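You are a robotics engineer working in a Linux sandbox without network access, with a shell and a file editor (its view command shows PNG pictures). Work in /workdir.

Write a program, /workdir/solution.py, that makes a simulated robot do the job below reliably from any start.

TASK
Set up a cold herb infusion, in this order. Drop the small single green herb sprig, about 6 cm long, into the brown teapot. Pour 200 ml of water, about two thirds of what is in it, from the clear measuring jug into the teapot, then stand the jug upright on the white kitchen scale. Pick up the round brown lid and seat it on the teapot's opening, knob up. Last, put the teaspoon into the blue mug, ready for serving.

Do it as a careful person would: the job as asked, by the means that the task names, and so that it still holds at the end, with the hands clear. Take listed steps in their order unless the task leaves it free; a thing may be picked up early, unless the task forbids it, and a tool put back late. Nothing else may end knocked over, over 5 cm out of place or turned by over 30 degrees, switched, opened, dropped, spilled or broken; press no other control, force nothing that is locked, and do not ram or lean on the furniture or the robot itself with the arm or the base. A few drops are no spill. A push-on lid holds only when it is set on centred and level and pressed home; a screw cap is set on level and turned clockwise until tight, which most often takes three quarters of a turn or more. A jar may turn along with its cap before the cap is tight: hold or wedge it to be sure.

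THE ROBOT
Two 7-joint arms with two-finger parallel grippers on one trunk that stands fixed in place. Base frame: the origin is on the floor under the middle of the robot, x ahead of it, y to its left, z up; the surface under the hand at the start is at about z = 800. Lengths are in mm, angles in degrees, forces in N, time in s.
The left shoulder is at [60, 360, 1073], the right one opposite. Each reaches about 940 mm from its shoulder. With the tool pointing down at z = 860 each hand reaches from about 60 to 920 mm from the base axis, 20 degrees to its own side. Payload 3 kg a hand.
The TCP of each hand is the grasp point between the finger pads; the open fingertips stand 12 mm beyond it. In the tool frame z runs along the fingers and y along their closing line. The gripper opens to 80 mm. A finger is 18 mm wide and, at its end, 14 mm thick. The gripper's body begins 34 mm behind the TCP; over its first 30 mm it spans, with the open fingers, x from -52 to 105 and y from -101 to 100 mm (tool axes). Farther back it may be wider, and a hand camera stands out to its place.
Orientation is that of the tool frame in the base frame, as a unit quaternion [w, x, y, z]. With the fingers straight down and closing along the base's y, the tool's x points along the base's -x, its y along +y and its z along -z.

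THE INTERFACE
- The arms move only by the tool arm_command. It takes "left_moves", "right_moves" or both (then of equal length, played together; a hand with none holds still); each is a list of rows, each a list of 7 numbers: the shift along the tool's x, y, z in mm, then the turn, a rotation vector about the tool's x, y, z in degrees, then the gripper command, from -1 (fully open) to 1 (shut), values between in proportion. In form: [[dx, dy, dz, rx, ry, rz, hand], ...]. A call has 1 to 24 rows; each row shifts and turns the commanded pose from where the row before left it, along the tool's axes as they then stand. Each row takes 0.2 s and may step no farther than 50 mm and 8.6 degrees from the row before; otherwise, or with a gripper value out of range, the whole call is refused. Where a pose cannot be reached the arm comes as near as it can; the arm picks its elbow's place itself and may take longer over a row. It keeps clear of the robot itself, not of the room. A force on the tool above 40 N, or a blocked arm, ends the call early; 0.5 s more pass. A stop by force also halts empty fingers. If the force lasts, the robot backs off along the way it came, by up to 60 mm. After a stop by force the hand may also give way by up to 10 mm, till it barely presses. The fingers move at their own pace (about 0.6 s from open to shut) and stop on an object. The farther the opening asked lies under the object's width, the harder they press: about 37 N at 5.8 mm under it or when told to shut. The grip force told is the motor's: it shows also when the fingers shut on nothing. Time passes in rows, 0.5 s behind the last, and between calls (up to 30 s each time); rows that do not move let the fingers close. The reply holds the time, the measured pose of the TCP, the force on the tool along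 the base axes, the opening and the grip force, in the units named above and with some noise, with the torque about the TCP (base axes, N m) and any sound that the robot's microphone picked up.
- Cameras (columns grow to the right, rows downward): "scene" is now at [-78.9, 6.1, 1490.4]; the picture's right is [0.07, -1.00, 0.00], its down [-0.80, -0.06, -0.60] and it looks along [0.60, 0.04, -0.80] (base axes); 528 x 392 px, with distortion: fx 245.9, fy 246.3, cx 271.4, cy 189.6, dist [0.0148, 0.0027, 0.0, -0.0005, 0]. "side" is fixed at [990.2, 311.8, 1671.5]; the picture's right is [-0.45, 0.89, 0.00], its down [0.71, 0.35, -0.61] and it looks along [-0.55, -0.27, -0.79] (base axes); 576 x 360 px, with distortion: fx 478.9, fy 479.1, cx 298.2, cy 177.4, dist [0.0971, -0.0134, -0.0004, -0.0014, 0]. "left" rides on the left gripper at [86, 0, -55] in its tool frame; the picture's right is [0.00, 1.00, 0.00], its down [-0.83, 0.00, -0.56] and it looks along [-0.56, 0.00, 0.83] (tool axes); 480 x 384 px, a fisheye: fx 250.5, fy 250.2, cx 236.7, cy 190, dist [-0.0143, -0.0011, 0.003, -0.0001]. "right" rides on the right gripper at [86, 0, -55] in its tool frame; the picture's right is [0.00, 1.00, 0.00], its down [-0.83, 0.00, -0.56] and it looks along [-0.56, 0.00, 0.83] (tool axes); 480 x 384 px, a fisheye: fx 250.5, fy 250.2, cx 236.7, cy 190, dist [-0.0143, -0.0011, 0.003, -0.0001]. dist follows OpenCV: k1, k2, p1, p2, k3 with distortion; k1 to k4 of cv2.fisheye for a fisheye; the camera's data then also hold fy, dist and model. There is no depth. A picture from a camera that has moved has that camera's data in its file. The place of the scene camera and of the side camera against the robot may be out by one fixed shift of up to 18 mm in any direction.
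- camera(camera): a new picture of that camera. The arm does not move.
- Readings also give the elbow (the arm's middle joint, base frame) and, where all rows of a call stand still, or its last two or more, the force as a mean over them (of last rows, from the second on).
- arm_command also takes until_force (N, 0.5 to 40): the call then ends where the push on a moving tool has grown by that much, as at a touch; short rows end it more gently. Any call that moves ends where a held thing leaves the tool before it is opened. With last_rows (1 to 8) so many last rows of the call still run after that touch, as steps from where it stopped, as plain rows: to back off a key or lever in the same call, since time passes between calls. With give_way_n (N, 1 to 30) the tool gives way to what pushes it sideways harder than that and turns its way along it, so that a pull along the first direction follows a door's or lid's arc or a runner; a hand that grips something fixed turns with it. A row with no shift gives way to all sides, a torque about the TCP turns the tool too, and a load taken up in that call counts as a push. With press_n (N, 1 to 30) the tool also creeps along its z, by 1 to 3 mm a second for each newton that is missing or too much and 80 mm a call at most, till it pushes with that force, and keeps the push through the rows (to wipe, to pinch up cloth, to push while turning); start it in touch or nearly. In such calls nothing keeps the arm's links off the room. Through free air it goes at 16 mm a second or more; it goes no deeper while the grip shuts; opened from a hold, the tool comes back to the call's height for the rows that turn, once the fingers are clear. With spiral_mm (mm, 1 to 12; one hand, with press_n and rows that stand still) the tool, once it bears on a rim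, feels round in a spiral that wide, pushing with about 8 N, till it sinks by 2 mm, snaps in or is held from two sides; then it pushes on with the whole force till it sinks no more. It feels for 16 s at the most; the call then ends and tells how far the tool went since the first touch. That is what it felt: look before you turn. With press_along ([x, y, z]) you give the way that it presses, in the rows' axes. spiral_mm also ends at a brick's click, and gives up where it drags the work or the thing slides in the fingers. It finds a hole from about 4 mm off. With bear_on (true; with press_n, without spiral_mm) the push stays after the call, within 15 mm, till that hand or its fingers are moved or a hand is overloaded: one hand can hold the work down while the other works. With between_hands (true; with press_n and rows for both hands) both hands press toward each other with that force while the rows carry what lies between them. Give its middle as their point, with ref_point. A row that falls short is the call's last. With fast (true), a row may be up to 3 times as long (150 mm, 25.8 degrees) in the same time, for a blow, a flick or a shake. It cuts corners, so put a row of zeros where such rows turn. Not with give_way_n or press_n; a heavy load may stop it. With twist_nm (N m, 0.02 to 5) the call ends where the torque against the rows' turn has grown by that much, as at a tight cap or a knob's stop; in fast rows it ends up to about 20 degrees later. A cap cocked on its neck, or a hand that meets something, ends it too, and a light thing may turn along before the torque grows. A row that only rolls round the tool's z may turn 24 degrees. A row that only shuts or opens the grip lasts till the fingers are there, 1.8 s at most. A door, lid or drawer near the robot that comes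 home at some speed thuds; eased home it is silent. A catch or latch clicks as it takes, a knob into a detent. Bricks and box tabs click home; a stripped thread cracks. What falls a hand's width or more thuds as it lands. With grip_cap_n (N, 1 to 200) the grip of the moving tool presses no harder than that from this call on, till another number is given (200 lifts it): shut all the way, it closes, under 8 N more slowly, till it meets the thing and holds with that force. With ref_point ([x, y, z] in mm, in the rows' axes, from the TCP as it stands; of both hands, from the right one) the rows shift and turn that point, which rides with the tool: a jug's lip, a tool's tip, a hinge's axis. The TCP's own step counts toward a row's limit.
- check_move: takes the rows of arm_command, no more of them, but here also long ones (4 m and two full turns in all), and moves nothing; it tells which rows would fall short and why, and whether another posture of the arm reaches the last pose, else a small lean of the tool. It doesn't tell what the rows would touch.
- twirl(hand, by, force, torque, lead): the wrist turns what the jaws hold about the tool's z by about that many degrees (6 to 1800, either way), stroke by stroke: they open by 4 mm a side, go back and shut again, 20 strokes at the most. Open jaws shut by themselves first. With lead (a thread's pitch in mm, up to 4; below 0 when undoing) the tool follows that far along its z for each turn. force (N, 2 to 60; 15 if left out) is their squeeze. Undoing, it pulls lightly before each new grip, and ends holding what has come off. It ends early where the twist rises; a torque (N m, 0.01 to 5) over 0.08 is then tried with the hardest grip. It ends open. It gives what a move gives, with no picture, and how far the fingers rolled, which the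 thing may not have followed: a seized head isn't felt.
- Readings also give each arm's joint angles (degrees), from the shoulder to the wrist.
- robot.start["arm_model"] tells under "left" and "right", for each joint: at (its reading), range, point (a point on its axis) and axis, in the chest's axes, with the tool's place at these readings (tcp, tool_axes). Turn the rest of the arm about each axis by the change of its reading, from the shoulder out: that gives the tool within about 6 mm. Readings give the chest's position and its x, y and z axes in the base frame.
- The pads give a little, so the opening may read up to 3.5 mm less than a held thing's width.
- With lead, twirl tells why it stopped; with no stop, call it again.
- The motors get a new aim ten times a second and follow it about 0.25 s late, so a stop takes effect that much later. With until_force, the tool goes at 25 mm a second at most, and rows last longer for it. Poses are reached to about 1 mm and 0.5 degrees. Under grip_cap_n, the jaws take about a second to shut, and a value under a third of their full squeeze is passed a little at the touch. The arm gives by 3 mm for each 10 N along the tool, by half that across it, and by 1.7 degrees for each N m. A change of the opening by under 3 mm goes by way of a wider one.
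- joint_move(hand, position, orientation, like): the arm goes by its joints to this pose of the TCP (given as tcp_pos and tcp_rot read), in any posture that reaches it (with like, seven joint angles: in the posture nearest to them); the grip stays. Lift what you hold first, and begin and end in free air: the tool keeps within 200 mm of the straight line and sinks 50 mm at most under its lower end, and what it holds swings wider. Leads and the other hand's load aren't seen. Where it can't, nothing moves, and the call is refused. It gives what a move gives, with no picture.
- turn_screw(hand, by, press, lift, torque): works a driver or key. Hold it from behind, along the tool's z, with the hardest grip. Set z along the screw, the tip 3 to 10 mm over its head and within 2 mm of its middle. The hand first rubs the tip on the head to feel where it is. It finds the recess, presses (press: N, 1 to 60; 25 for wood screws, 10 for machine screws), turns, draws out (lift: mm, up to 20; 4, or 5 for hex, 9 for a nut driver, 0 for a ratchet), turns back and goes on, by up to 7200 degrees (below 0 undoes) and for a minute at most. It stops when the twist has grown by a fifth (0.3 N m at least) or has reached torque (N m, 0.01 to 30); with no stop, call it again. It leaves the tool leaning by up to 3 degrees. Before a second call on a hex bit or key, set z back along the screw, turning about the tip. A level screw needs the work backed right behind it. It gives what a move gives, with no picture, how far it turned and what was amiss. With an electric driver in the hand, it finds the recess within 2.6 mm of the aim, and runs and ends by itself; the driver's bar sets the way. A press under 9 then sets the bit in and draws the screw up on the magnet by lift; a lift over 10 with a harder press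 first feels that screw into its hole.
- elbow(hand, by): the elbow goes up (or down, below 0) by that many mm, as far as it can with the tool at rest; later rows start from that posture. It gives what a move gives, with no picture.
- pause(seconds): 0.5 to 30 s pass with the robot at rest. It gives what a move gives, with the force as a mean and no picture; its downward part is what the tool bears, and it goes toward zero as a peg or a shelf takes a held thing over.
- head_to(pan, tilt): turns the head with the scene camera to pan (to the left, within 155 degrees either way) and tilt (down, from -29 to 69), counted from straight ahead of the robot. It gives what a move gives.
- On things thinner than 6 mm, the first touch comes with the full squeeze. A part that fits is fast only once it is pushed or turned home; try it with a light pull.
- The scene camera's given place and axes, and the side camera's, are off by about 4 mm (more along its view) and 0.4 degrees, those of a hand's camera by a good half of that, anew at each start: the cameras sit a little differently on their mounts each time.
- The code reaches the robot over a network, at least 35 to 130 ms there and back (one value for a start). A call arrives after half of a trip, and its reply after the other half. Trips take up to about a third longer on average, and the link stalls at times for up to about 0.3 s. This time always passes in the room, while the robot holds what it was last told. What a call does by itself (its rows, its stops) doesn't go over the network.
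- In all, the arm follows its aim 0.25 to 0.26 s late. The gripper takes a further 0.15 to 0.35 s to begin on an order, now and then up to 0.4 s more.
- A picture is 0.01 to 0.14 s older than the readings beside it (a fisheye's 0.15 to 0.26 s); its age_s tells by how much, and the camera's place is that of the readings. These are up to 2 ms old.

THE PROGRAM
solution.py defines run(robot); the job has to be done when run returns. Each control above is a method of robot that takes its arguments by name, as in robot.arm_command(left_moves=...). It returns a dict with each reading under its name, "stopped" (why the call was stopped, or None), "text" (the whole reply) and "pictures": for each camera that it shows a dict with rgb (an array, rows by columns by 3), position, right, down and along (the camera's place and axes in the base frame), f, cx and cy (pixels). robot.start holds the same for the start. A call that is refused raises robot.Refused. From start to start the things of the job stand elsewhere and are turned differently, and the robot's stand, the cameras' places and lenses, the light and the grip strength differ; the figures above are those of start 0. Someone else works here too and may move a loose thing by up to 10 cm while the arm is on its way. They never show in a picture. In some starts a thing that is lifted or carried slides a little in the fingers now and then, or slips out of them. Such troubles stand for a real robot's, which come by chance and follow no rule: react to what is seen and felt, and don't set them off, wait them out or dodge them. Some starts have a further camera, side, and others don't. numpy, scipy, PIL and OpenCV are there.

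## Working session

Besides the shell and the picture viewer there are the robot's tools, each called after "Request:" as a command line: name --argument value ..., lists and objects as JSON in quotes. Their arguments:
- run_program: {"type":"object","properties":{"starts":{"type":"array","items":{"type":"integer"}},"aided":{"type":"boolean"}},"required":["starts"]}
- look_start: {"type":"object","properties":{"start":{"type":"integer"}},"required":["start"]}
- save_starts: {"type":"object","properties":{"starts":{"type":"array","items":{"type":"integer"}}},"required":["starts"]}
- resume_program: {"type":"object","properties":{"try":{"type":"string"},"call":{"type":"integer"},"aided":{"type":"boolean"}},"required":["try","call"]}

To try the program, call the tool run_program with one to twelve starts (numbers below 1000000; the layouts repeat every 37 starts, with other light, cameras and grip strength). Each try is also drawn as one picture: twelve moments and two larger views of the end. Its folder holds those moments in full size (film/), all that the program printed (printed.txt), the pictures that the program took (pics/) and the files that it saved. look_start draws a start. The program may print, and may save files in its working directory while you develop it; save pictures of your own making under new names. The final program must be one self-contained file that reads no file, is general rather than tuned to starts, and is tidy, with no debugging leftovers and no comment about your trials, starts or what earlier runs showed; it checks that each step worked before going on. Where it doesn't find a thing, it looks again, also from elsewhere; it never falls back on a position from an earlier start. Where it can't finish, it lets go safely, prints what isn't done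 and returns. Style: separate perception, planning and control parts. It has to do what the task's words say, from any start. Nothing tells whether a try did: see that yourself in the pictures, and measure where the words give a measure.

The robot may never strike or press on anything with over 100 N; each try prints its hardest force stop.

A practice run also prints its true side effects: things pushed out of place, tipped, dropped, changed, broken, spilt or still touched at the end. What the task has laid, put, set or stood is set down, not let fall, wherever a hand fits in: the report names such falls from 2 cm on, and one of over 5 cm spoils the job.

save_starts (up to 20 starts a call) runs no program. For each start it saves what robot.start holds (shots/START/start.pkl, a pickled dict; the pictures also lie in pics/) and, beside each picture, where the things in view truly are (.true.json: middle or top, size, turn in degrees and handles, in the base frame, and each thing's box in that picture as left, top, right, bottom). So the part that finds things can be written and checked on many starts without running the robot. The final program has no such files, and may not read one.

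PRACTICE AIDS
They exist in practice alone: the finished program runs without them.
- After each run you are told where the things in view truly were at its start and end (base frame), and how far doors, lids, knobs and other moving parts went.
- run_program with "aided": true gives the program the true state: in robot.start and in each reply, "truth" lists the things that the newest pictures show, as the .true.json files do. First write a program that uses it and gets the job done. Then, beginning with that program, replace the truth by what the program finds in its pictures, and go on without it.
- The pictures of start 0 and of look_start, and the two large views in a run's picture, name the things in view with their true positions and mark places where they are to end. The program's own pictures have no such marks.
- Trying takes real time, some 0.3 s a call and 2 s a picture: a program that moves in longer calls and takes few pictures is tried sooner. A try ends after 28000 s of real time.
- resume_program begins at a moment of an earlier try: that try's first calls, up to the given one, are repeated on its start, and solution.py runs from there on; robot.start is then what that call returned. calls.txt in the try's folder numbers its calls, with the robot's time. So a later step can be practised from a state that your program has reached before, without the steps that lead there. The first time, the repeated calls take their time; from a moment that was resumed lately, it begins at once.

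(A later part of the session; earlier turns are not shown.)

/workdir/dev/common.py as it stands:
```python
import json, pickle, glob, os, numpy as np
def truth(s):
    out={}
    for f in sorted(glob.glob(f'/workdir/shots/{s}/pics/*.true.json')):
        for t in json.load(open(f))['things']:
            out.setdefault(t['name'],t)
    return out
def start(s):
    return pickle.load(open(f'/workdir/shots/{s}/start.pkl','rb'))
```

```bash
cd /workdir/dev && python3 -c "
from common import *
for s in range(37):
    t=truth(s); st=start(s)
    def f(n,k='centre'):
        x=t.get(n)
        return '%4d %4d %4d'%(x[k][0],x[k][1],x['yaw']) if x else '      none    '
    print('%2d'%s, 'S' if 'side' in st['pictures'] else '-', '|pot',f('teapot'),'|jug',f('measuring jug'),'|sc',f('kitchen scale pan','top'),'|lid',f('teapot lid')[:9],'|sprig',f('marjoram sprig'),'|sp',f('teaspoon'),'|mug',f('mug'), set(int(t[n]['foot_top_z'][0]) for n in ('teapot','mug')))
import collections
for n in ['teapot','measuring jug','teapot lid','marjoram sprig','teaspoon','mug','kitchen scale pan']:
    print(n,collections.Counter(tuple(truth(s)[n]['size']) for s in range(37) if n in truth(s)))
"
python3 - <<'EOF'
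from PIL import Image
for k,ss in enumerate([(0,1,2,3),(9,11,20,30)]):
    W=Image.new('RGB',(576*2*2//2*1+576*0+0,0+1))
ims=[Image.open(f'/workdir/shots/{s}/pics/000_side.png') for s in (0,)]
ims[0].resize((1728,1080),Image.LANCZOS).save('/workdir/dev/v.png')
EOF
```

```text
 0 S |pot  646  -50    0 |jug  560  122   87 |sc  528  350  -90 |lid  443  -35 |sprig  406  168 -180 |sp  496 -205 -164 |mug  483 -350   51 {800}
 1 S |pot  646    0    0 |jug  625  169  180 |sc  528  400  -90 |lid  414   -7 |sprig  450  165   50 |sp  434 -205  -84 |mug  538 -278   53 {800}
 2 S |pot  646    0    0 |jug  632  197  -97 |sc  528  400  -90 |lid  427  -80 |sprig  404   48   59 |sp  436 -291  174 |mug  566 -172 -179 {800}
 3 S |pot  696    0    0 |jug  663  209   -8 |sc  578  400  -90 |lid  495  -33 |sprig  468  238  -51 |sp  660 -194 -115 |mug  523 -233  119 {800}
 4 S |pot  646  -50    0 |jug  633  141   67 |sc  528  350  -90 |lid  432  -60 |sprig  451   88   53 |sp  419 -220   73 |mug  628 -293  -46 {800}
 5 S |pot  696   50    0 |jug  652  247   98 |sc  578  450  -90 |lid  503   57 |sprig  467  302  115 |sp  617 -112  -31 |mug  546 -258  107 {800}
 6 S |pot  646   50    0 |jug  560  245  -90 |sc  528  450  -90 |lid  410   60 |sprig  417  204   88 |sp  609 -123 -116 |mug  464 -166   34 {800}
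 7 S |pot  696    0    0 |jug  610  195  -90 |sc  578  400  -90 |lid  468  -69 |sprig  460   48  -27 |sp  550 -170    0 |mug  594 -277 -166 {800}
 8 S |pot  696  -50    0 |jug  648  169   -1 |sc  578  350  -90 |lid  492  -52 |sprig  481   94  171 |sp  519 -235   60 |mug  619 -384   91 {800}
 9 S |pot  596  -50    0 |jug  457  181  173 |sc  478  350  -90 |lid  413 -127 |sprig  382  -16 -111 |sp  493 -425 -177 |mug  387 -319  143 {800}
10 S |pot  646    0    0 |jug  615  155 -173 |sc  528  400  -90 |lid  414   45 |sprig  408  -92   32 |sp  407 -238   59 |mug  606 -157  176 {800}
11 S |pot  593  -42  -17 |jug  564  191  170 |sc  478  400  -90 |lid  357   46 |sprig  407  145 -109 |sp  399 -242  -16 |mug  582 -308  -78 {800}
12 S |pot  696    0    0 |jug  526  207 -166 |sc  578  400  -90 |lid  485  -34 |sprig  478   75   38 |sp  498 -263   31 |mug  676 -264   54 {800}
13 S |pot  646    0    0 |jug  560  195  -90 |sc  528  400  -90 |lid  414  -50 |sprig  433   55  -18 |sp  462 -224  -77 |mug  624 -261 -165 {800}
14 S |pot  646    0    0 |jug  624  157  180 |sc  528  400  -90 |lid  420  -57 |sprig  387  104  -89 |sp  565 -144 -139 |mug  530 -309    5 {800}
15 S |pot  646  -50    0 |jug  598  131  167 |sc  528  350  -90 |lid  414  -85 |sprig  411   72  137 |sp  652 -307  -88 |mug  450 -240   44 {800}
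16 S |pot  646  -50    0 |jug  581  131   80 |sc  528  350  -90 |lid  439  -69 |sprig  450   34   92 |sp  562 -230 -179 |mug  465 -339   21 {800}
17 S |pot  596    0    0 |jug  547  193  -29 |sc  478  400  -90 |lid  385  -66 |sprig  350  164 -158 |sp  450 -170    0 |mug  412 -239   -4 {800}
18 S |pot  646    0    0 |jug  560  195  -90 |sc  528  400  -90 |lid  435 -108 |sprig  443  138  -26 |sp  455 -319  128 |mug  620 -160 -135 {800}
19 S |pot  646    0    0 |jug  617  181  -78 |sc  528  400  -90 |lid  451    7 |sprig  407  137  -85 |sp  660 -233   94 |mug  486 -282  -88 {800}
20 S |pot  646  -50    0 |jug  625  146  168 |sc  528  350  -90 |lid  434  -44 |sprig  433  101   54 |sp  407 -337   67 |mug  527 -307 -171 {800}
21 S |pot  555   -5  -78 |jug  392  228    7 |sc  478  400  -90 |lid  374  -83 |sprig  388   62   74 |sp  387 -189 -169 |mug  564 -279   90 {800}
22 S |pot  646    0    0 |jug  611  183  -22 |sc  528  400  -90 |lid  435  -17 |sprig  403  232   35 |sp  426 -162  -75 |mug  554 -306 -121 {800}
23 S |pot  646    0    0 |jug  578  189  -74 |sc  528  400  -90 |lid  412    9 |sprig  391  110  -63 |sp  440 -318  -68 |mug  567 -293 -143 {800}
24 S |pot  646    0    0 |jug  631  187   35 |sc  528  400  -90 |lid  438  -80 |sprig  401  188  -56 |sp  634 -211  156 |mug  558 -334   -1 {800}
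25 S |pot  646    0    0 |jug  560  195  -90 |sc  528  400  -90 |lid  424    7 |sprig  438  220   28 |sp  568 -202  131 |mug  587 -336 -169 {800}
26 S |pot  646   50    0 |jug  632  252  -15 |sc  528  450  -90 |lid  404  -17 |sprig  401  145  143 |sp  431 -237  -92 |mug  541 -126   33 {800}
27 S |pot  696   50    0 |jug  682  217   -9 |sc  578  450  -90 |lid  491  138 |sprig  436  292  104 |sp  642 -141   91 |mug  520 -227    2 {800}
28 S |pot  646   50    0 |jug  450  251  -87 |sc  528  450  -90 |lid  432  -17 |sprig  456  108   79 |sp  562 -193 -179 |mug  554 -291   -7 {800}
29 S |pot  596   50    0 |jug  587  258   17 |sc  478  450  -90 |lid  384   36 |sprig  355  164 -136 |sp  466 -163   46 |mug  575 -293  -12 {800}
30 S |pot  646  -50    0 |jug  610  137  -68 |sc  528  350  -90 |lid  436   88 |sprig  416 -152 -101 |sp  485 -333   79 |mug  608 -209  -29 {800}
31 S |pot  696    0    0 |jug  663  197  -95 |sc  578  400  -90 |lid  506  -54 |sprig  493  147  106 |sp  503 -155   -8 |mug  521 -290   48 {800}
32 S |pot  696   50    0 |jug  651  213  170 |sc  578  450  -90 |lid  488  -18 |sprig  454   80  114 |sp  603 -180  117 |mug  492 -212   95 {800}
33 S |pot  596    0    0 |jug  557  184  -87 |sc  478  400  -90 |lid  407   16 |sprig  341  218   91 |sp  377 -186   -6 |mug  489 -297   10 {800}
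34 S |pot  696    0    0 |jug  665  193   38 |sc  578  400  -90 |lid  456  167 |sprig  472  259  155 |sp  475 -283   40 |mug  680 -307  -24 {800}
35 S |pot  696    0    0 |jug  616  204  -21 |sc  578  400  -90 |lid  470  -46 |sprig  466  140  162 |sp  641 -241  -50 |mug  489 -272  137 {800}
36 S |pot  596   50    0 |jug  571  239   75 |sc  478  450  -90 |lid  394   33 |sprig  386  281  128 |sp  359 -194   63 |mug  497 -134  -89 {800}
teapot Counter({(253.0, 140.0, 119.0): 37})
measuring jug Counter({(173.0, 120.0, 145.0): 37})
teapot lid Counter({(86.0, 86.0, 40.0): 37})
marjoram sprig Counter({(61.0, 29.0, 11.0): 37})
teaspoon Counter({(140.0, 29.0, 14.0): 37})
mug Counter({(116.0, 78.0, 95.0): 37})
kitchen scale pan Counter({(146.0, 140.0): 37})
```

View /workdir/dev/v.png

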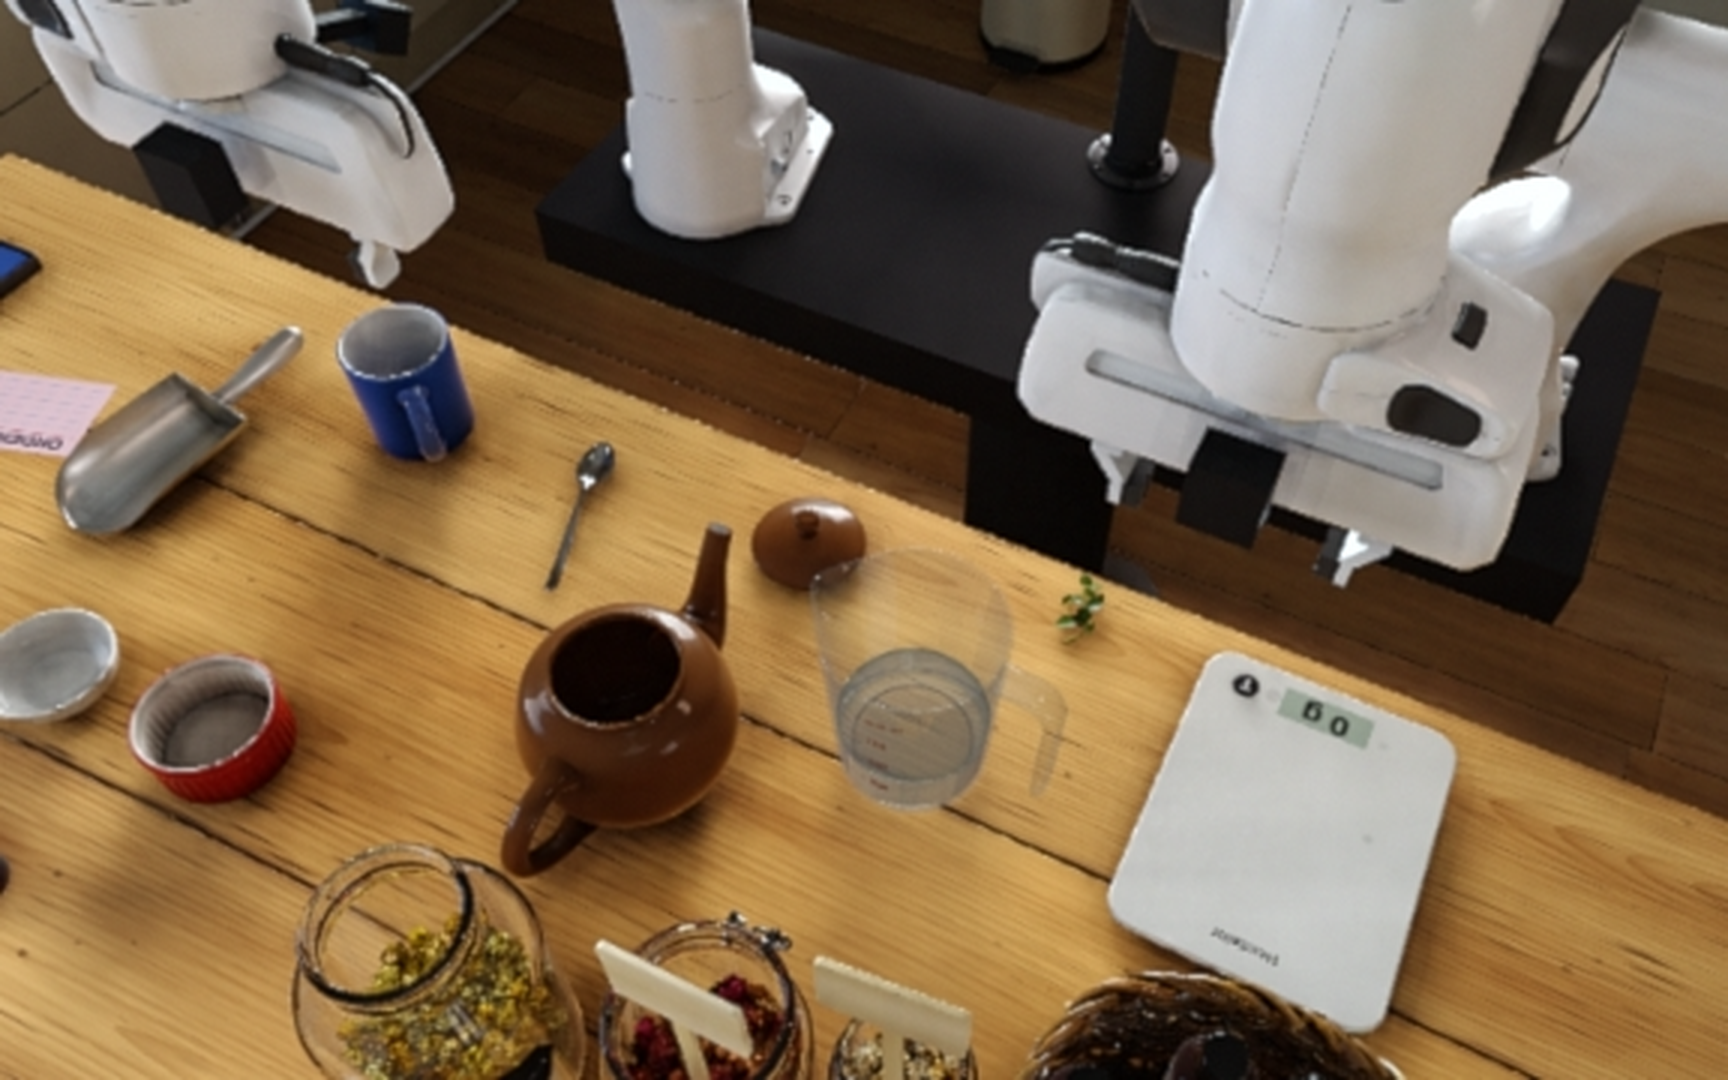

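```bash
cd /workdir/dev && cat > sheet.py <<'EOF'
import sys
from PIL import Image, ImageDraw
def sheet(files,cols,out,scale=1.0,crop=None,labels=None):
    ims=[Image.open(f).convert('RGB') if isinstance(f,str) else Image.fromarray(f) for f in files]
    if crop: ims=[i.crop(crop) for i in ims]
    ims=[i.resize((int(i.width*scale),int(i.height*scale)),Image.LANCZOS) for i in ims]
    w=max(i.width for i in ims);h=max(i.height for i in ims)
    rows=(len(ims)+cols-1)//cols
    W=Image.new('RGB',(w*cols,h*rows))
    for k,i in enumerate(ims):
        W.paste(i,((k%cols)*w,(k//cols)*h))
        if labels: ImageDraw.Draw(W).text(((k%cols)*w+3,(k//cols)*h+3),str(labels[k]),fill=(255,255,0))
    W.save(out)
EOF
python3 -c "
from sheet import *
ss=(2,3,9,21,28,34)
sheet([f'/workdir/shots/{s}/pics/000_side.png' for s in ss],3,'v.png',1.0,labels=ss)
sheet([f'/workdir/shots/{s}/pics/000_scene.png' for s in ss],3,'v2.png',1.1,labels=ss)
"
```

```text
(no output)
```

View /workdir/dev/v.png

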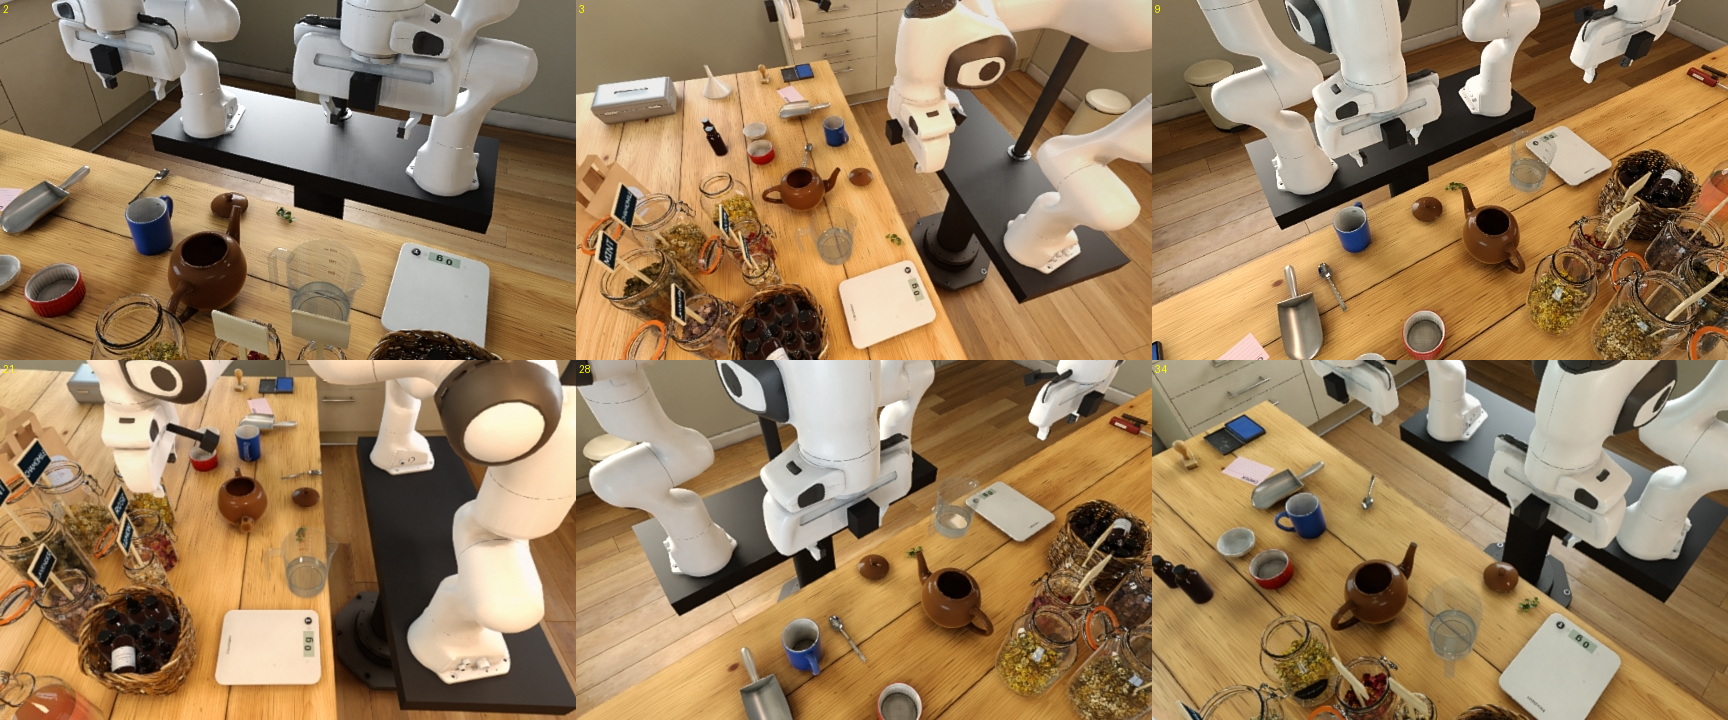

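View /workdir/dev/v2.png

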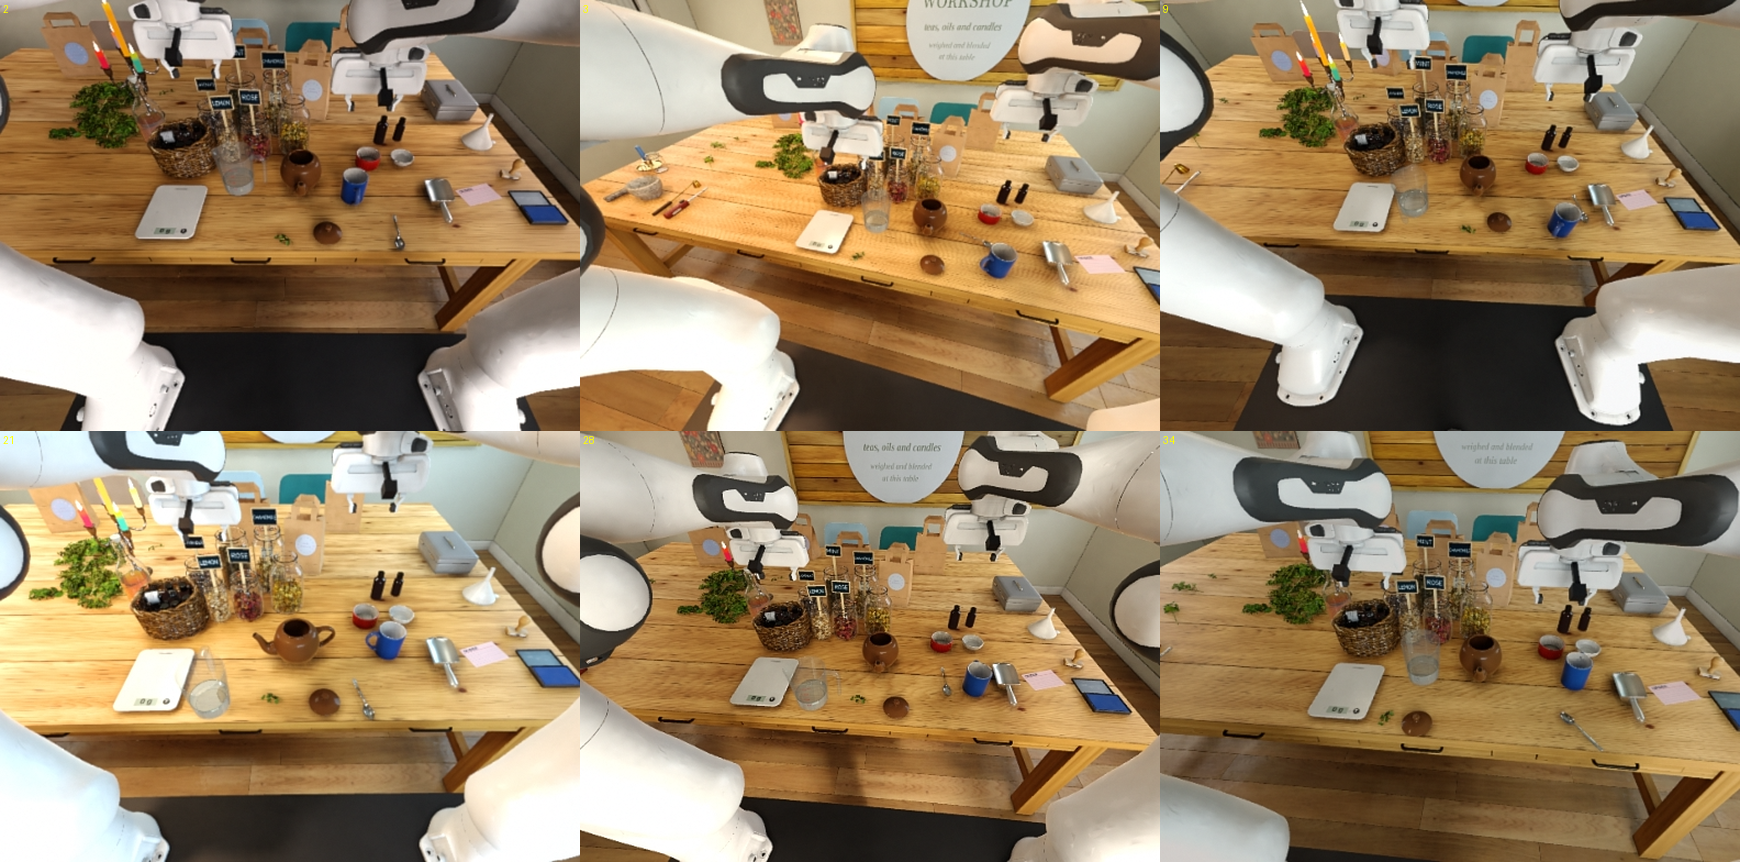

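```bash
cd /workdir && cat > dev/lib0.py <<'EOF'
import numpy as np, pickle, time
from scipy.spatial.transform import Rotation as Rot

def quat_R(q): return Rot.from_quat([q[1],q[2],q[3],q[0]]).as_matrix()
def R_quat(R):
    x,y,z,w=Rot.from_matrix(R).as_quat(); return [float(w),float(x),float(y),float(z)]
def rot(axis,deg):
    a=np.asarray(axis,float); return Rot.from_rotvec(a/np.linalg.norm(a)*np.radians(deg)).as_matrix()
DOWN=np.diag([-1.,1,-1])
def down(yaw,pitch=0): return rot([0,0,1],yaw)@rot([0,1,0],-pitch)@DOWN
CAM=np.array([86.,0,-55])
class Rig:
    def __init__(s,robot):
        s.robot=robot; s.r=robot.start; s.g={'left':-1.,'right':-1.}; s.log=[]
    def pose(s,h): return np.array(s.r[h+'_tcp_pos']),quat_R(s.r[h+'_tcp_rot'])
    def send(s,h,rows,**k):
        for i in range(0,len(rows),24):
            s.r=s.robot.arm_command(**{h+'_moves':rows[i:i+24]},**k)
            if s.r['stopped']:
                print('STOP',s.r['stopped']); break
        return s.r
    def go(s,h,p,R=None,step=35,turn=7,**k):
        p0,R0=s.pose(h); p=np.array(p,float); R=R0 if R is None else R
        rv=Rot.from_matrix(R0.T@R).as_rotvec()
        n=int(max(1,np.ceil(np.linalg.norm(p-p0)/step),np.ceil(np.degrees(np.linalg.norm(rv))/turn)))
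        rows=[];Rc=R0
        for i in range(n):
            rows.append([*map(float,Rc.T@(p-p0)/n),*map(float,np.degrees(rv)/n),s.g[h]])
            Rc=Rc@Rot.from_rotvec(rv/n).as_matrix()
        return s.send(h,rows,**k)
    def grip(s,h,width,n=1,**k):
        s.g[h]=float(np.clip(1-width/40,-1,1)); return s.send(h,[[0,0,0,0,0,0,s.g[h]]]*n,**k)
    def shot(s,cam,tag=''):
        r=s.robot.camera(camera=cam); s.r=r
        d=dict(r['pictures'][cam]); d['tag']=tag; d['cam']=cam; d['truth']=r.get('truth'); 
        d['read']={k:v for k,v in r.items() if k not in('pictures','truth','text')}
        s.log.append(d); return d
    def save(s,name='log.pkl'): pickle.dump(s.log,open(name,'wb'))
    def view(s,h,target,yaw,pitch,dist,aim=24):
        R=down(yaw,pitch); d=R@np.array([-np.sin(np.radians(aim)),0,np.cos(np.radians(aim))])
        return np.array(target)-d*dist-R@CAM,R
def thing(r,name):
    t=r['truth']
    if isinstance(t,dict): t=t.get('things',t)
    for x in t:
        if x['name']==name: return x
EOF
cat dev/lib0.py > solution.py && cat >> solution.py <<'EOF'
def run(robot):
    g=Rig(robot)
    print(type(robot.start['truth']), str(robot.start['truth'])[:300])
    T={n:thing(robot.start,n) for n in ['measuring jug','teapot','teapot lid','marjoram sprig','teaspoon','mug']}
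    J=np.array(T['measuring jug']['centre'])
    t=time.time()
    r=g.go('right',[500,-420,1200]); print(r.keys(), list(r['pictures']), r['text'], time.time()-t)
    for yaw,pitch,dist in [(0,-24,300),(0,0,280),(0,25,280),(0,42,280),(-45,20,300),(-90,0,280),(-90,25,280),(45,0,280)]:
        p,R=g.view('left',J,yaw,pitch,dist)
        g.go('left',[*g.pose('left')[0][:2],1080]) if g.pose('left')[0][2]<1050 else None
        g.go('left',[p[0],p[1],max(p[2],1080)],R); g.go('left',p,R)
        print(yaw,pitch,p.round(),g.r['left_tcp_pos'],g.r['left_joint angles'],g.r['left_wrist_force'])
        t=time.time(); d=g.shot('left',f'jug {yaw} {pitch}'); print('shot',time.time()-t,g.r['time'],d['age_s'])
    g.go('left',[*g.pose('left')[0][:2],1100])
    p,R=g.view('left',T['marjoram sprig']['centre'],0,-10,190); g.go('left',[p[0],p[1],1100],R); g.go('left',p+[0,0,60],R); g.shot('left','sprig')
    g.go('left',[450,420,1150],down(0))
    for n,yaw,pitch,dist in [('teapot',0,-24,260),('teapot',70,30,290),('teapot lid',45,-24,200),('teapot lid',45,15,220),('teaspoon',0,-24,220),('mug',0,-24,230),('teaspoon',70,-10,220)]:
        p,R=g.view('right',T[n]['centre'],yaw,pitch,dist)
        g.go('right',[*g.pose('right')[0][:2],1080]) if g.pose('right')[0][2]<1050 else None
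        g.go('right',[p[0],p[1],max(p[2],1080)],R); g.go('right',p,R)
        print(n,yaw,pitch,p.round(),g.r['right_tcp_pos'],g.r['right_joint angles'])
        g.shot('right',f'{n} {yaw} {pitch}')
    g.go('right',[*g.pose('right')[0][:2],1100])
    for s in (0.5,2,5,5,10,10):
        r=robot.pause(seconds=s); print(s,r['left_wrist_force'],r['left_torque'],r['right_wrist_force'],r['right_torque'])
    print(r['text'])
    g.save()
EOF
```

```text
(no output)
```

Request:
run_program --starts '[0]' --aided true

```text
start 0: the program crashed; ended at 4 s after 4 calls; force stops 0; side effects: none; picture: runs/003_start0/film.png
truly, at the start (base frame, mm): marjoram sprig middle [406.0, 168.0, 806.0], turned -180.0 degrees; teapot middle [646.0, -50.0, 859.0], turned 0.0 degrees; measuring jug middle [560.0, 122.0, 872.0], turned 87.0 degrees; kitchen scale pan top [528.0, 350.0, 818.0], turned -90.0 degrees; teapot lid middle [443.0, -35.0, 820.0], turned -173.0 degrees; teaspoon middle [496.0, -205.0, 807.0], turned -164.0 degrees; mug middle [483.0, -350.0, 847.0], turned 51.0 degrees; bottle cap middle [707.0, 355.0, 913.0], turned 3.0 degrees; lemon sign middle [794.0, 210.0, 928.0], turned -84.0 degrees; bottle cap middle [753.0, 299.0, 913.0], turned 162.0 degrees; dropper cap middle [705.0, 397.0, 875.0], turned -117.0 degrees; bottle cap middle [747.0, 341.0, 894.0], turned 108.0 degrees; dropper cap middle [745.0, 380.0, 875.0], turned 73.0 degrees; dropper cap middle [733.0, 422.0, 875.0], turned -134.0 degrees; dropper cap middle [795.0, 298.0, 875.0], turned 160.0 degrees; rose jar clasp middle [754.0, 112.0, 910.0], turned to 9.0 degrees (shut 184.0, open 9.0)
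truly, at the end (base frame, mm): marjoram sprig middle [406.0, 168.0, 806.0], turned -180.0 degrees; teapot middle [646.0, -50.0, 859.0], turned 0.0 degrees; measuring jug middle [560.0, 122.0, 872.0], turned 87.0 degrees; kitchen scale pan top [528.0, 350.0, 818.0], turned -90.0 degrees; teapot lid middle [443.0, -35.0, 820.0], turned -173.0 degrees; teaspoon middle [496.0, -205.0, 807.0], turned -164.0 degrees; mug middle [483.0, -350.0, 847.0], turned 51.0 degrees; rose jar clasp middle [754.0, 112.0, 910.0], turned to 9.0 degrees (shut 184.0, open 9.0); lemon sign middle [794.0, 210.0, 928.0], turned -84.0 degrees; rose sign middle [833.0, 122.0, 929.0], turned -90.0 degrees; bottle cap middle [753.0, 299.0, 913.0], turned 162.0 degrees; lemon jar middle [791.0, 215.0, 876.0], turned -90.0 degrees; rose jar middle [815.0, 115.0, 878.0], turned -90.0 degrees; bottle cap middle [707.0, 355.0, 913.0], turned 3.0 degrees; dropper cap middle [795.0, 298.0, 875.0], turned 160.0 degrees; bottle cap middle [747.0, 341.0, 894.0], turned 108.0 degrees
truly, parts that move: rose jar clasp turns from 184 (shut) to 9 (open) degrees: 9 at the start, 9 to 9 on the way, 9 at the end
<class 'list'> [{'name': 'marjoram sprig', 'centre': [406.0, 168.0, 806.0], 'size': [61.0, 29.0, 11.0], 'yaw': -180.0, 'tilt': 3, 'foot_top_z': [798.0, 813.0]}, {'name': 'teapot', 'centre': [646.0, -50.0, 859.0], 'size': [253.0, 140.0, 119.0], 'yaw': 0.0, 'tilt': 0, 'foot_top_z': [800.0, 919.0], 'handles': [[767.0
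dict_keys(['stopped', 'text', 'time', 'left_tcp_pos', 'left_tcp_rot', 'left_wrist_force', 'left_torque', 'left_grip_width', 'left_grip_force', 'left_joint angles', 'left_elbow', 'right_tcp_pos', 'right_tcp_rot', 'right_wrist_force', 'right_torque', 'right_grip_width', 'right_grip_force', 'right_joint angles', 'right_elbow', "right joints allow a turn about the tool's z of", 'chest position', 'chest axes', 'head pan, tilt', 'truth', 'pictures']) [] time: 2.0
left_tcp_pos: [575.7, 269.6, 1162.8]
left_tcp_rot: [0.0, 0.0, 1.0, 0.0]
left_wrist_force: [-0.2, 0.0, -0.9]
left_torque: [-0.02, -0.05, -0.03]
left_grip_width: 80.2
left_grip_force: 0.0
left_joint angles: [5.9, -7.0, 3.9, 113.0, 0.5, 74.0, 9.6]
left_elbow: [102.5, 347.9, 1397.8]
right_tcp_pos: [499.1, -420.6, 1198.5]
right_tcp_rot: [0.001, 0.0, 1.0, 0.001]
right_wrist_force: [0.3, 0.3, 0.3]
right_torque: [-0.02, 0.02, 0.01]
right_grip_width: 80.3
right_grip_force: 0.1
right_joint angles: [-0.3, -21.4, -6.4, 122.2, -2.2, 79.0, -5.9]
right_elbow: [19.5, -368.2, 1398.0]
right joints allow a turn about the tool's z of: [130.0, -260.0]
chest position: [0.2, 0.0, 1073.0]
chest axes: [[1.0, 0.0, -0.0002], [0.0, 1.0, -0.0001], [0.0002, 0.0001, 1.0]]
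head pan, tilt: [4.1, 53.3] 1.9737741947174072
0 -24 [ 616.  122. 1087.] [616.8, 122.7, 1086.5] [12.8, 25.7, 9.6, 78.8, 4.8, 98.3, 22.3] [0.4, 0.6, 0.7]
Traceback (most recent call last):
  File "solution.py", line 59, in run
    t=time.time(); d=g.shot('left',f'jug {yaw} {pitch}'); print('shot',time.time()-t,g.r['time'],d['age_s'])
                                                                                     ~~~^^^^^^^^
KeyError: 'time'
```

```bash
cd /workdir && sed -i 's/r=s.robot.camera(camera=cam); s.r=r/r=s.robot.camera(camera=cam)/; s/d\[.read.\]={k:v for k,v in r.items()/d["keys"]=list(r); d["read"]={k:v for k,v in s.r.items()/' dev/lib0.py solution.py && sed -i "s/; print(r.keys(), list(r\['pictures'\]), r\['text'\], time.time()-t)//; /print(type(robot.start/d; s/    print(r\['text'\])/    print(g.log[0]['keys'])/" solution.py && ls runs/003_start0 && cat runs/003_start0/calls.txt
```

```text
calls.txt
film
film.png
pics
printed.txt
solution.py
1 2.0 s arm_command
2 3.6 s arm_command
3 4.3 s arm_command
4 4.4 s camera
```

Request:
run_program --starts '[0]' --aided true

```text
start 0: the program ran to its end; ended at 108 s after 66 calls; force stops 0; side effects: none; picture: runs/004_start0/film.png
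truly, at the start (base frame, mm): marjoram sprig middle [406.0, 168.0, 806.0], turned -180.0 degrees; teapot middle [646.0, -50.0, 859.0], turned 0.0 degrees; measuring jug middle [560.0, 122.0, 872.0], turned 87.0 degrees; kitchen scale pan top [528.0, 350.0, 818.0], turned -90.0 degrees; teapot lid middle [443.0, -35.0, 820.0], turned -173.0 degrees; teaspoon middle [496.0, -205.0, 807.0], turned -164.0 degrees; mug middle [483.0, -350.0, 847.0], turned 51.0 degrees; bottle cap middle [707.0, 355.0, 913.0], turned 3.0 degrees; lemon sign middle [794.0, 210.0, 928.0], turned -84.0 degrees; bottle cap middle [753.0, 299.0, 913.0], turned 162.0 degrees; dropper cap middle [705.0, 397.0, 875.0], turned -117.0 degrees; bottle cap middle [747.0, 341.0, 894.0], turned 108.0 degrees; dropper cap middle [745.0, 380.0, 875.0], turned 73.0 degrees; dropper cap middle [733.0, 422.0, 875.0], turned -134.0 degrees; dropper cap middle [795.0, 298.0, 875.0], turned 160.0 degrees; rose jar clasp middle [754.0, 112.0, 910.0], turned to 9.0 degrees (shut 184.0, open 9.0)
truly, at the end (base frame, mm): marjoram sprig middle [406.0, 168.0, 806.0], turned -180.0 degrees; teapot middle [646.0, -50.0, 859.0], turned 0.0 degrees; measuring jug middle [560.0, 122.0, 872.0], turned 87.0 degrees; kitchen scale pan top [528.0, 350.0, 818.0], turned -90.0 degrees; teapot lid middle [443.0, -35.0, 820.0], turned -173.0 degrees; teaspoon middle [496.0, -205.0, 807.0], turned -164.0 degrees; mug middle [483.0, -350.0, 847.0], turned 51.0 degrees; kitchen scale middle [510.0, 350.0, 809.0], turned -90.0 degrees; bottle cap middle [707.0, 355.0, 913.0], turned 3.0 degrees; kitchen scale tare button middle [424.0, 295.0, 819.0], slid to -0.0 (shut 0.0, open 2.0); dropper cap middle [705.0, 397.0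, 875.0], turned -117.0 degrees; dropper cap middle [733.0, 422.0, 875.0], turned -134.0 degrees; dropper cap middle [745.0, 380.0, 875.0], turned 73.0 degrees; oil bottle middle [707.0, 355.0, 863.0], turned 3.0 degrees; bottle cap middle [747.0, 341.0, 894.0], turned 108.0 degrees; bottle cap middle [753.0, 299.0, 913.0], turned 162.0 degrees
truly, parts that move: rose jar clasp turns from 184 (shut) to 9 (open) degrees: 9 at the start, 9 to 9 on the way, 9 at the end; kitchen scale tare button slides from 0 (shut) to 2 (open) mm: -0 at the start, -0 to -0 on the way, -0 at the end; bottle drawer slides from 0 (shut) to 310 (open) mm: 0 at the start, 0 to 0 on the way, 0 at the end; chamomile jar clasp turns from 184 (shut) to 9 (open) degrees: 9 at the start, 9 to 9 on the way, 9 at the end; rose jar lid turns from 0 (shut) to 221 (open) degrees: 221 at the start, 221 to 221 on the way, 221 at the end; packing drawer slides from 0 (shut) to 310 (open) mm: 0 at the start, 0 to 0 on the way, 0 at the end
0 -24 [ 616.  122. 1087.] [616.7, 121.6, 1086.6] [12.8, 25.6, 9.7, 78.9, 4.7, 98.0, 22.0] [-0.2, -0.3, -0.5]
shot 2.9149162769317627 5.8 0.205
0 0 [ 532.  122. 1073.] [531.8, 121.2, 1073.9] [15.2, -3.1, 11.5, 121.7, 0.5, 61.7, 26.7] [0.2, 0.9, 0.5]
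shot 2.160639762878418 8.1 0.226
0 25 [ 450.  122. 1042.] [449.7, 121.2, 1042.2] [13.4, -23.0, 20.8, 153.1, -12.6, 28.2, 44.1] [-0.6, -1.2, 0.6]
shot 2.830371618270874 10.6 0.219
0 42 [ 405.  122. 1003.] [405.0, 121.7, 1002.3] [-7.5, -35.1, 47.9, 168.1, -24.2, 4.0, 66.0] [0.0, -0.8, -0.4]
shot 2.0480685234069824 14.1 0.219
-45 20 [ 483.  199. 1066.] [482.5, 199.2, 1065.7] [44.0, -26.7, -25.2, 150.7, -4.8, 35.1, -21.7] [-1.1, -0.4, -0.1]
shot 3.3826122283935547 18.3 0.226
-90 0 [ 560.  150. 1073.] [560.3, 150.3, 1073.4] [54.4, -1.2, -31.4, 119.5, -0.9, 61.3, -66.6] [-0.7, 0.3, 0.2]
shot 2.5302910804748535 21.3 0.224
-90 25 [ 560.  232. 1042.] [560.0, 232.2, 1042.5] [49.6, -5.9, -41.3, 130.4, 26.0, 53.7, -97.0] [-0.9, -0.6, -0.3]
shot 2.249434232711792 23.7 0.224
45 0 [ 540.  102. 1073.] [539.5, 102.4, 1072.5] [40.7, -0.6, -12.5, 119.0, 0.3, 61.5, 73.2] [0.6, 0.8, -0.2]
shot 2.0192294120788574 30.1 0.232
teapot 0 -24 [ 702.  -50. 1034.] [688.8, -70.4, 1078.0] [19.4, 57.0, 8.1, 27.0, 2.9, 116.7, 26.0]
teapot 70 30 [ 601. -175. 1025.] [599.4, -174.7, 1023.5] [-1.7, 1.3, 16.8, 129.5, 40.7, 38.2, -85.2]
teapot lid 45 -24 [483.   5. 935.] [481.8, 5.5, 934.6] [16.8, 27.3, 27.9, 102.4, -12.6, 78.0, 5.0]
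teapot lid 45 15 [414. -64. 960.] [413.3, -62.7, 960.4] [11.5, -10.7, 30.4, 152.7, 16.3, 22.4, -17.0]
teaspoon 0 -24 [ 552. -205.  942.] [552.7, -201.8, 940.7] [-0.9, 17.9, 17.6, 113.3, 1.5, 72.7, 16.3]
mug 0 -24 [ 539. -350.  992.] [539.5, -349.6, 992.0] [-8.8, 7.9, 10.1, 118.1, -0.7, 78.2, 1.8]
teaspoon 70 -10 [ 503. -184.  951.] [503.0, -182.9, 952.5] [4.1, 1.3, 19.7, 134.8, -9.5, 51.4, -39.9]
0.5 [0.3, -0.2, -0.3] [0.0, 0.0, 0.03] [0.2, -0.3, -0.3] [-0.01, -0.02, 0.01]
2 [0.5, -0.2, -0.7] [0.04, 0.0, 0.03] [0.6, -0.6, 0.4] [0.02, 0.01, 0.02]
5 [-0.1, -0.8, -0.1] [-0.01, -0.01, 0.04] [-0.5, 0.5, 0.3] [0.01, -0.02, -0.02]
5 [0.1, 0.6, -0.1] [-0.01, 0.02, -0.03] [-1.4, 0.5, 1.1] [0.0, 0.0, -0.03]
10 [0.7, -1.3, 0.4] [0.0, -0.01, -0.01] [-1.0, -0.4, 0.6] [-0.01, 0.0, 0.0]
10 [-1.3, -0.4, -0.9] [-0.01, -0.02, 0.02] [0.5, -0.1, 0.4] [-0.01, 0.01, -0.03]
['stopped', 'text', 'taken', 'truth', 'pictures']
```

```bash
cd /workdir/dev && python3 -c "
from sheet import *
import pickle
L=pickle.load(open('../runs/004_start0/log.pkl','rb'))
sheet([d['rgb'] for d in L[:8]],3,'v.png',1.25,labels=[d['tag'] for d in L[:8]])
sheet([d['rgb'] for d in L[8:]],3,'v2.png',1.25,labels=[d['tag'] for d in L[8:]])
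"
```

```text
(no output)
```

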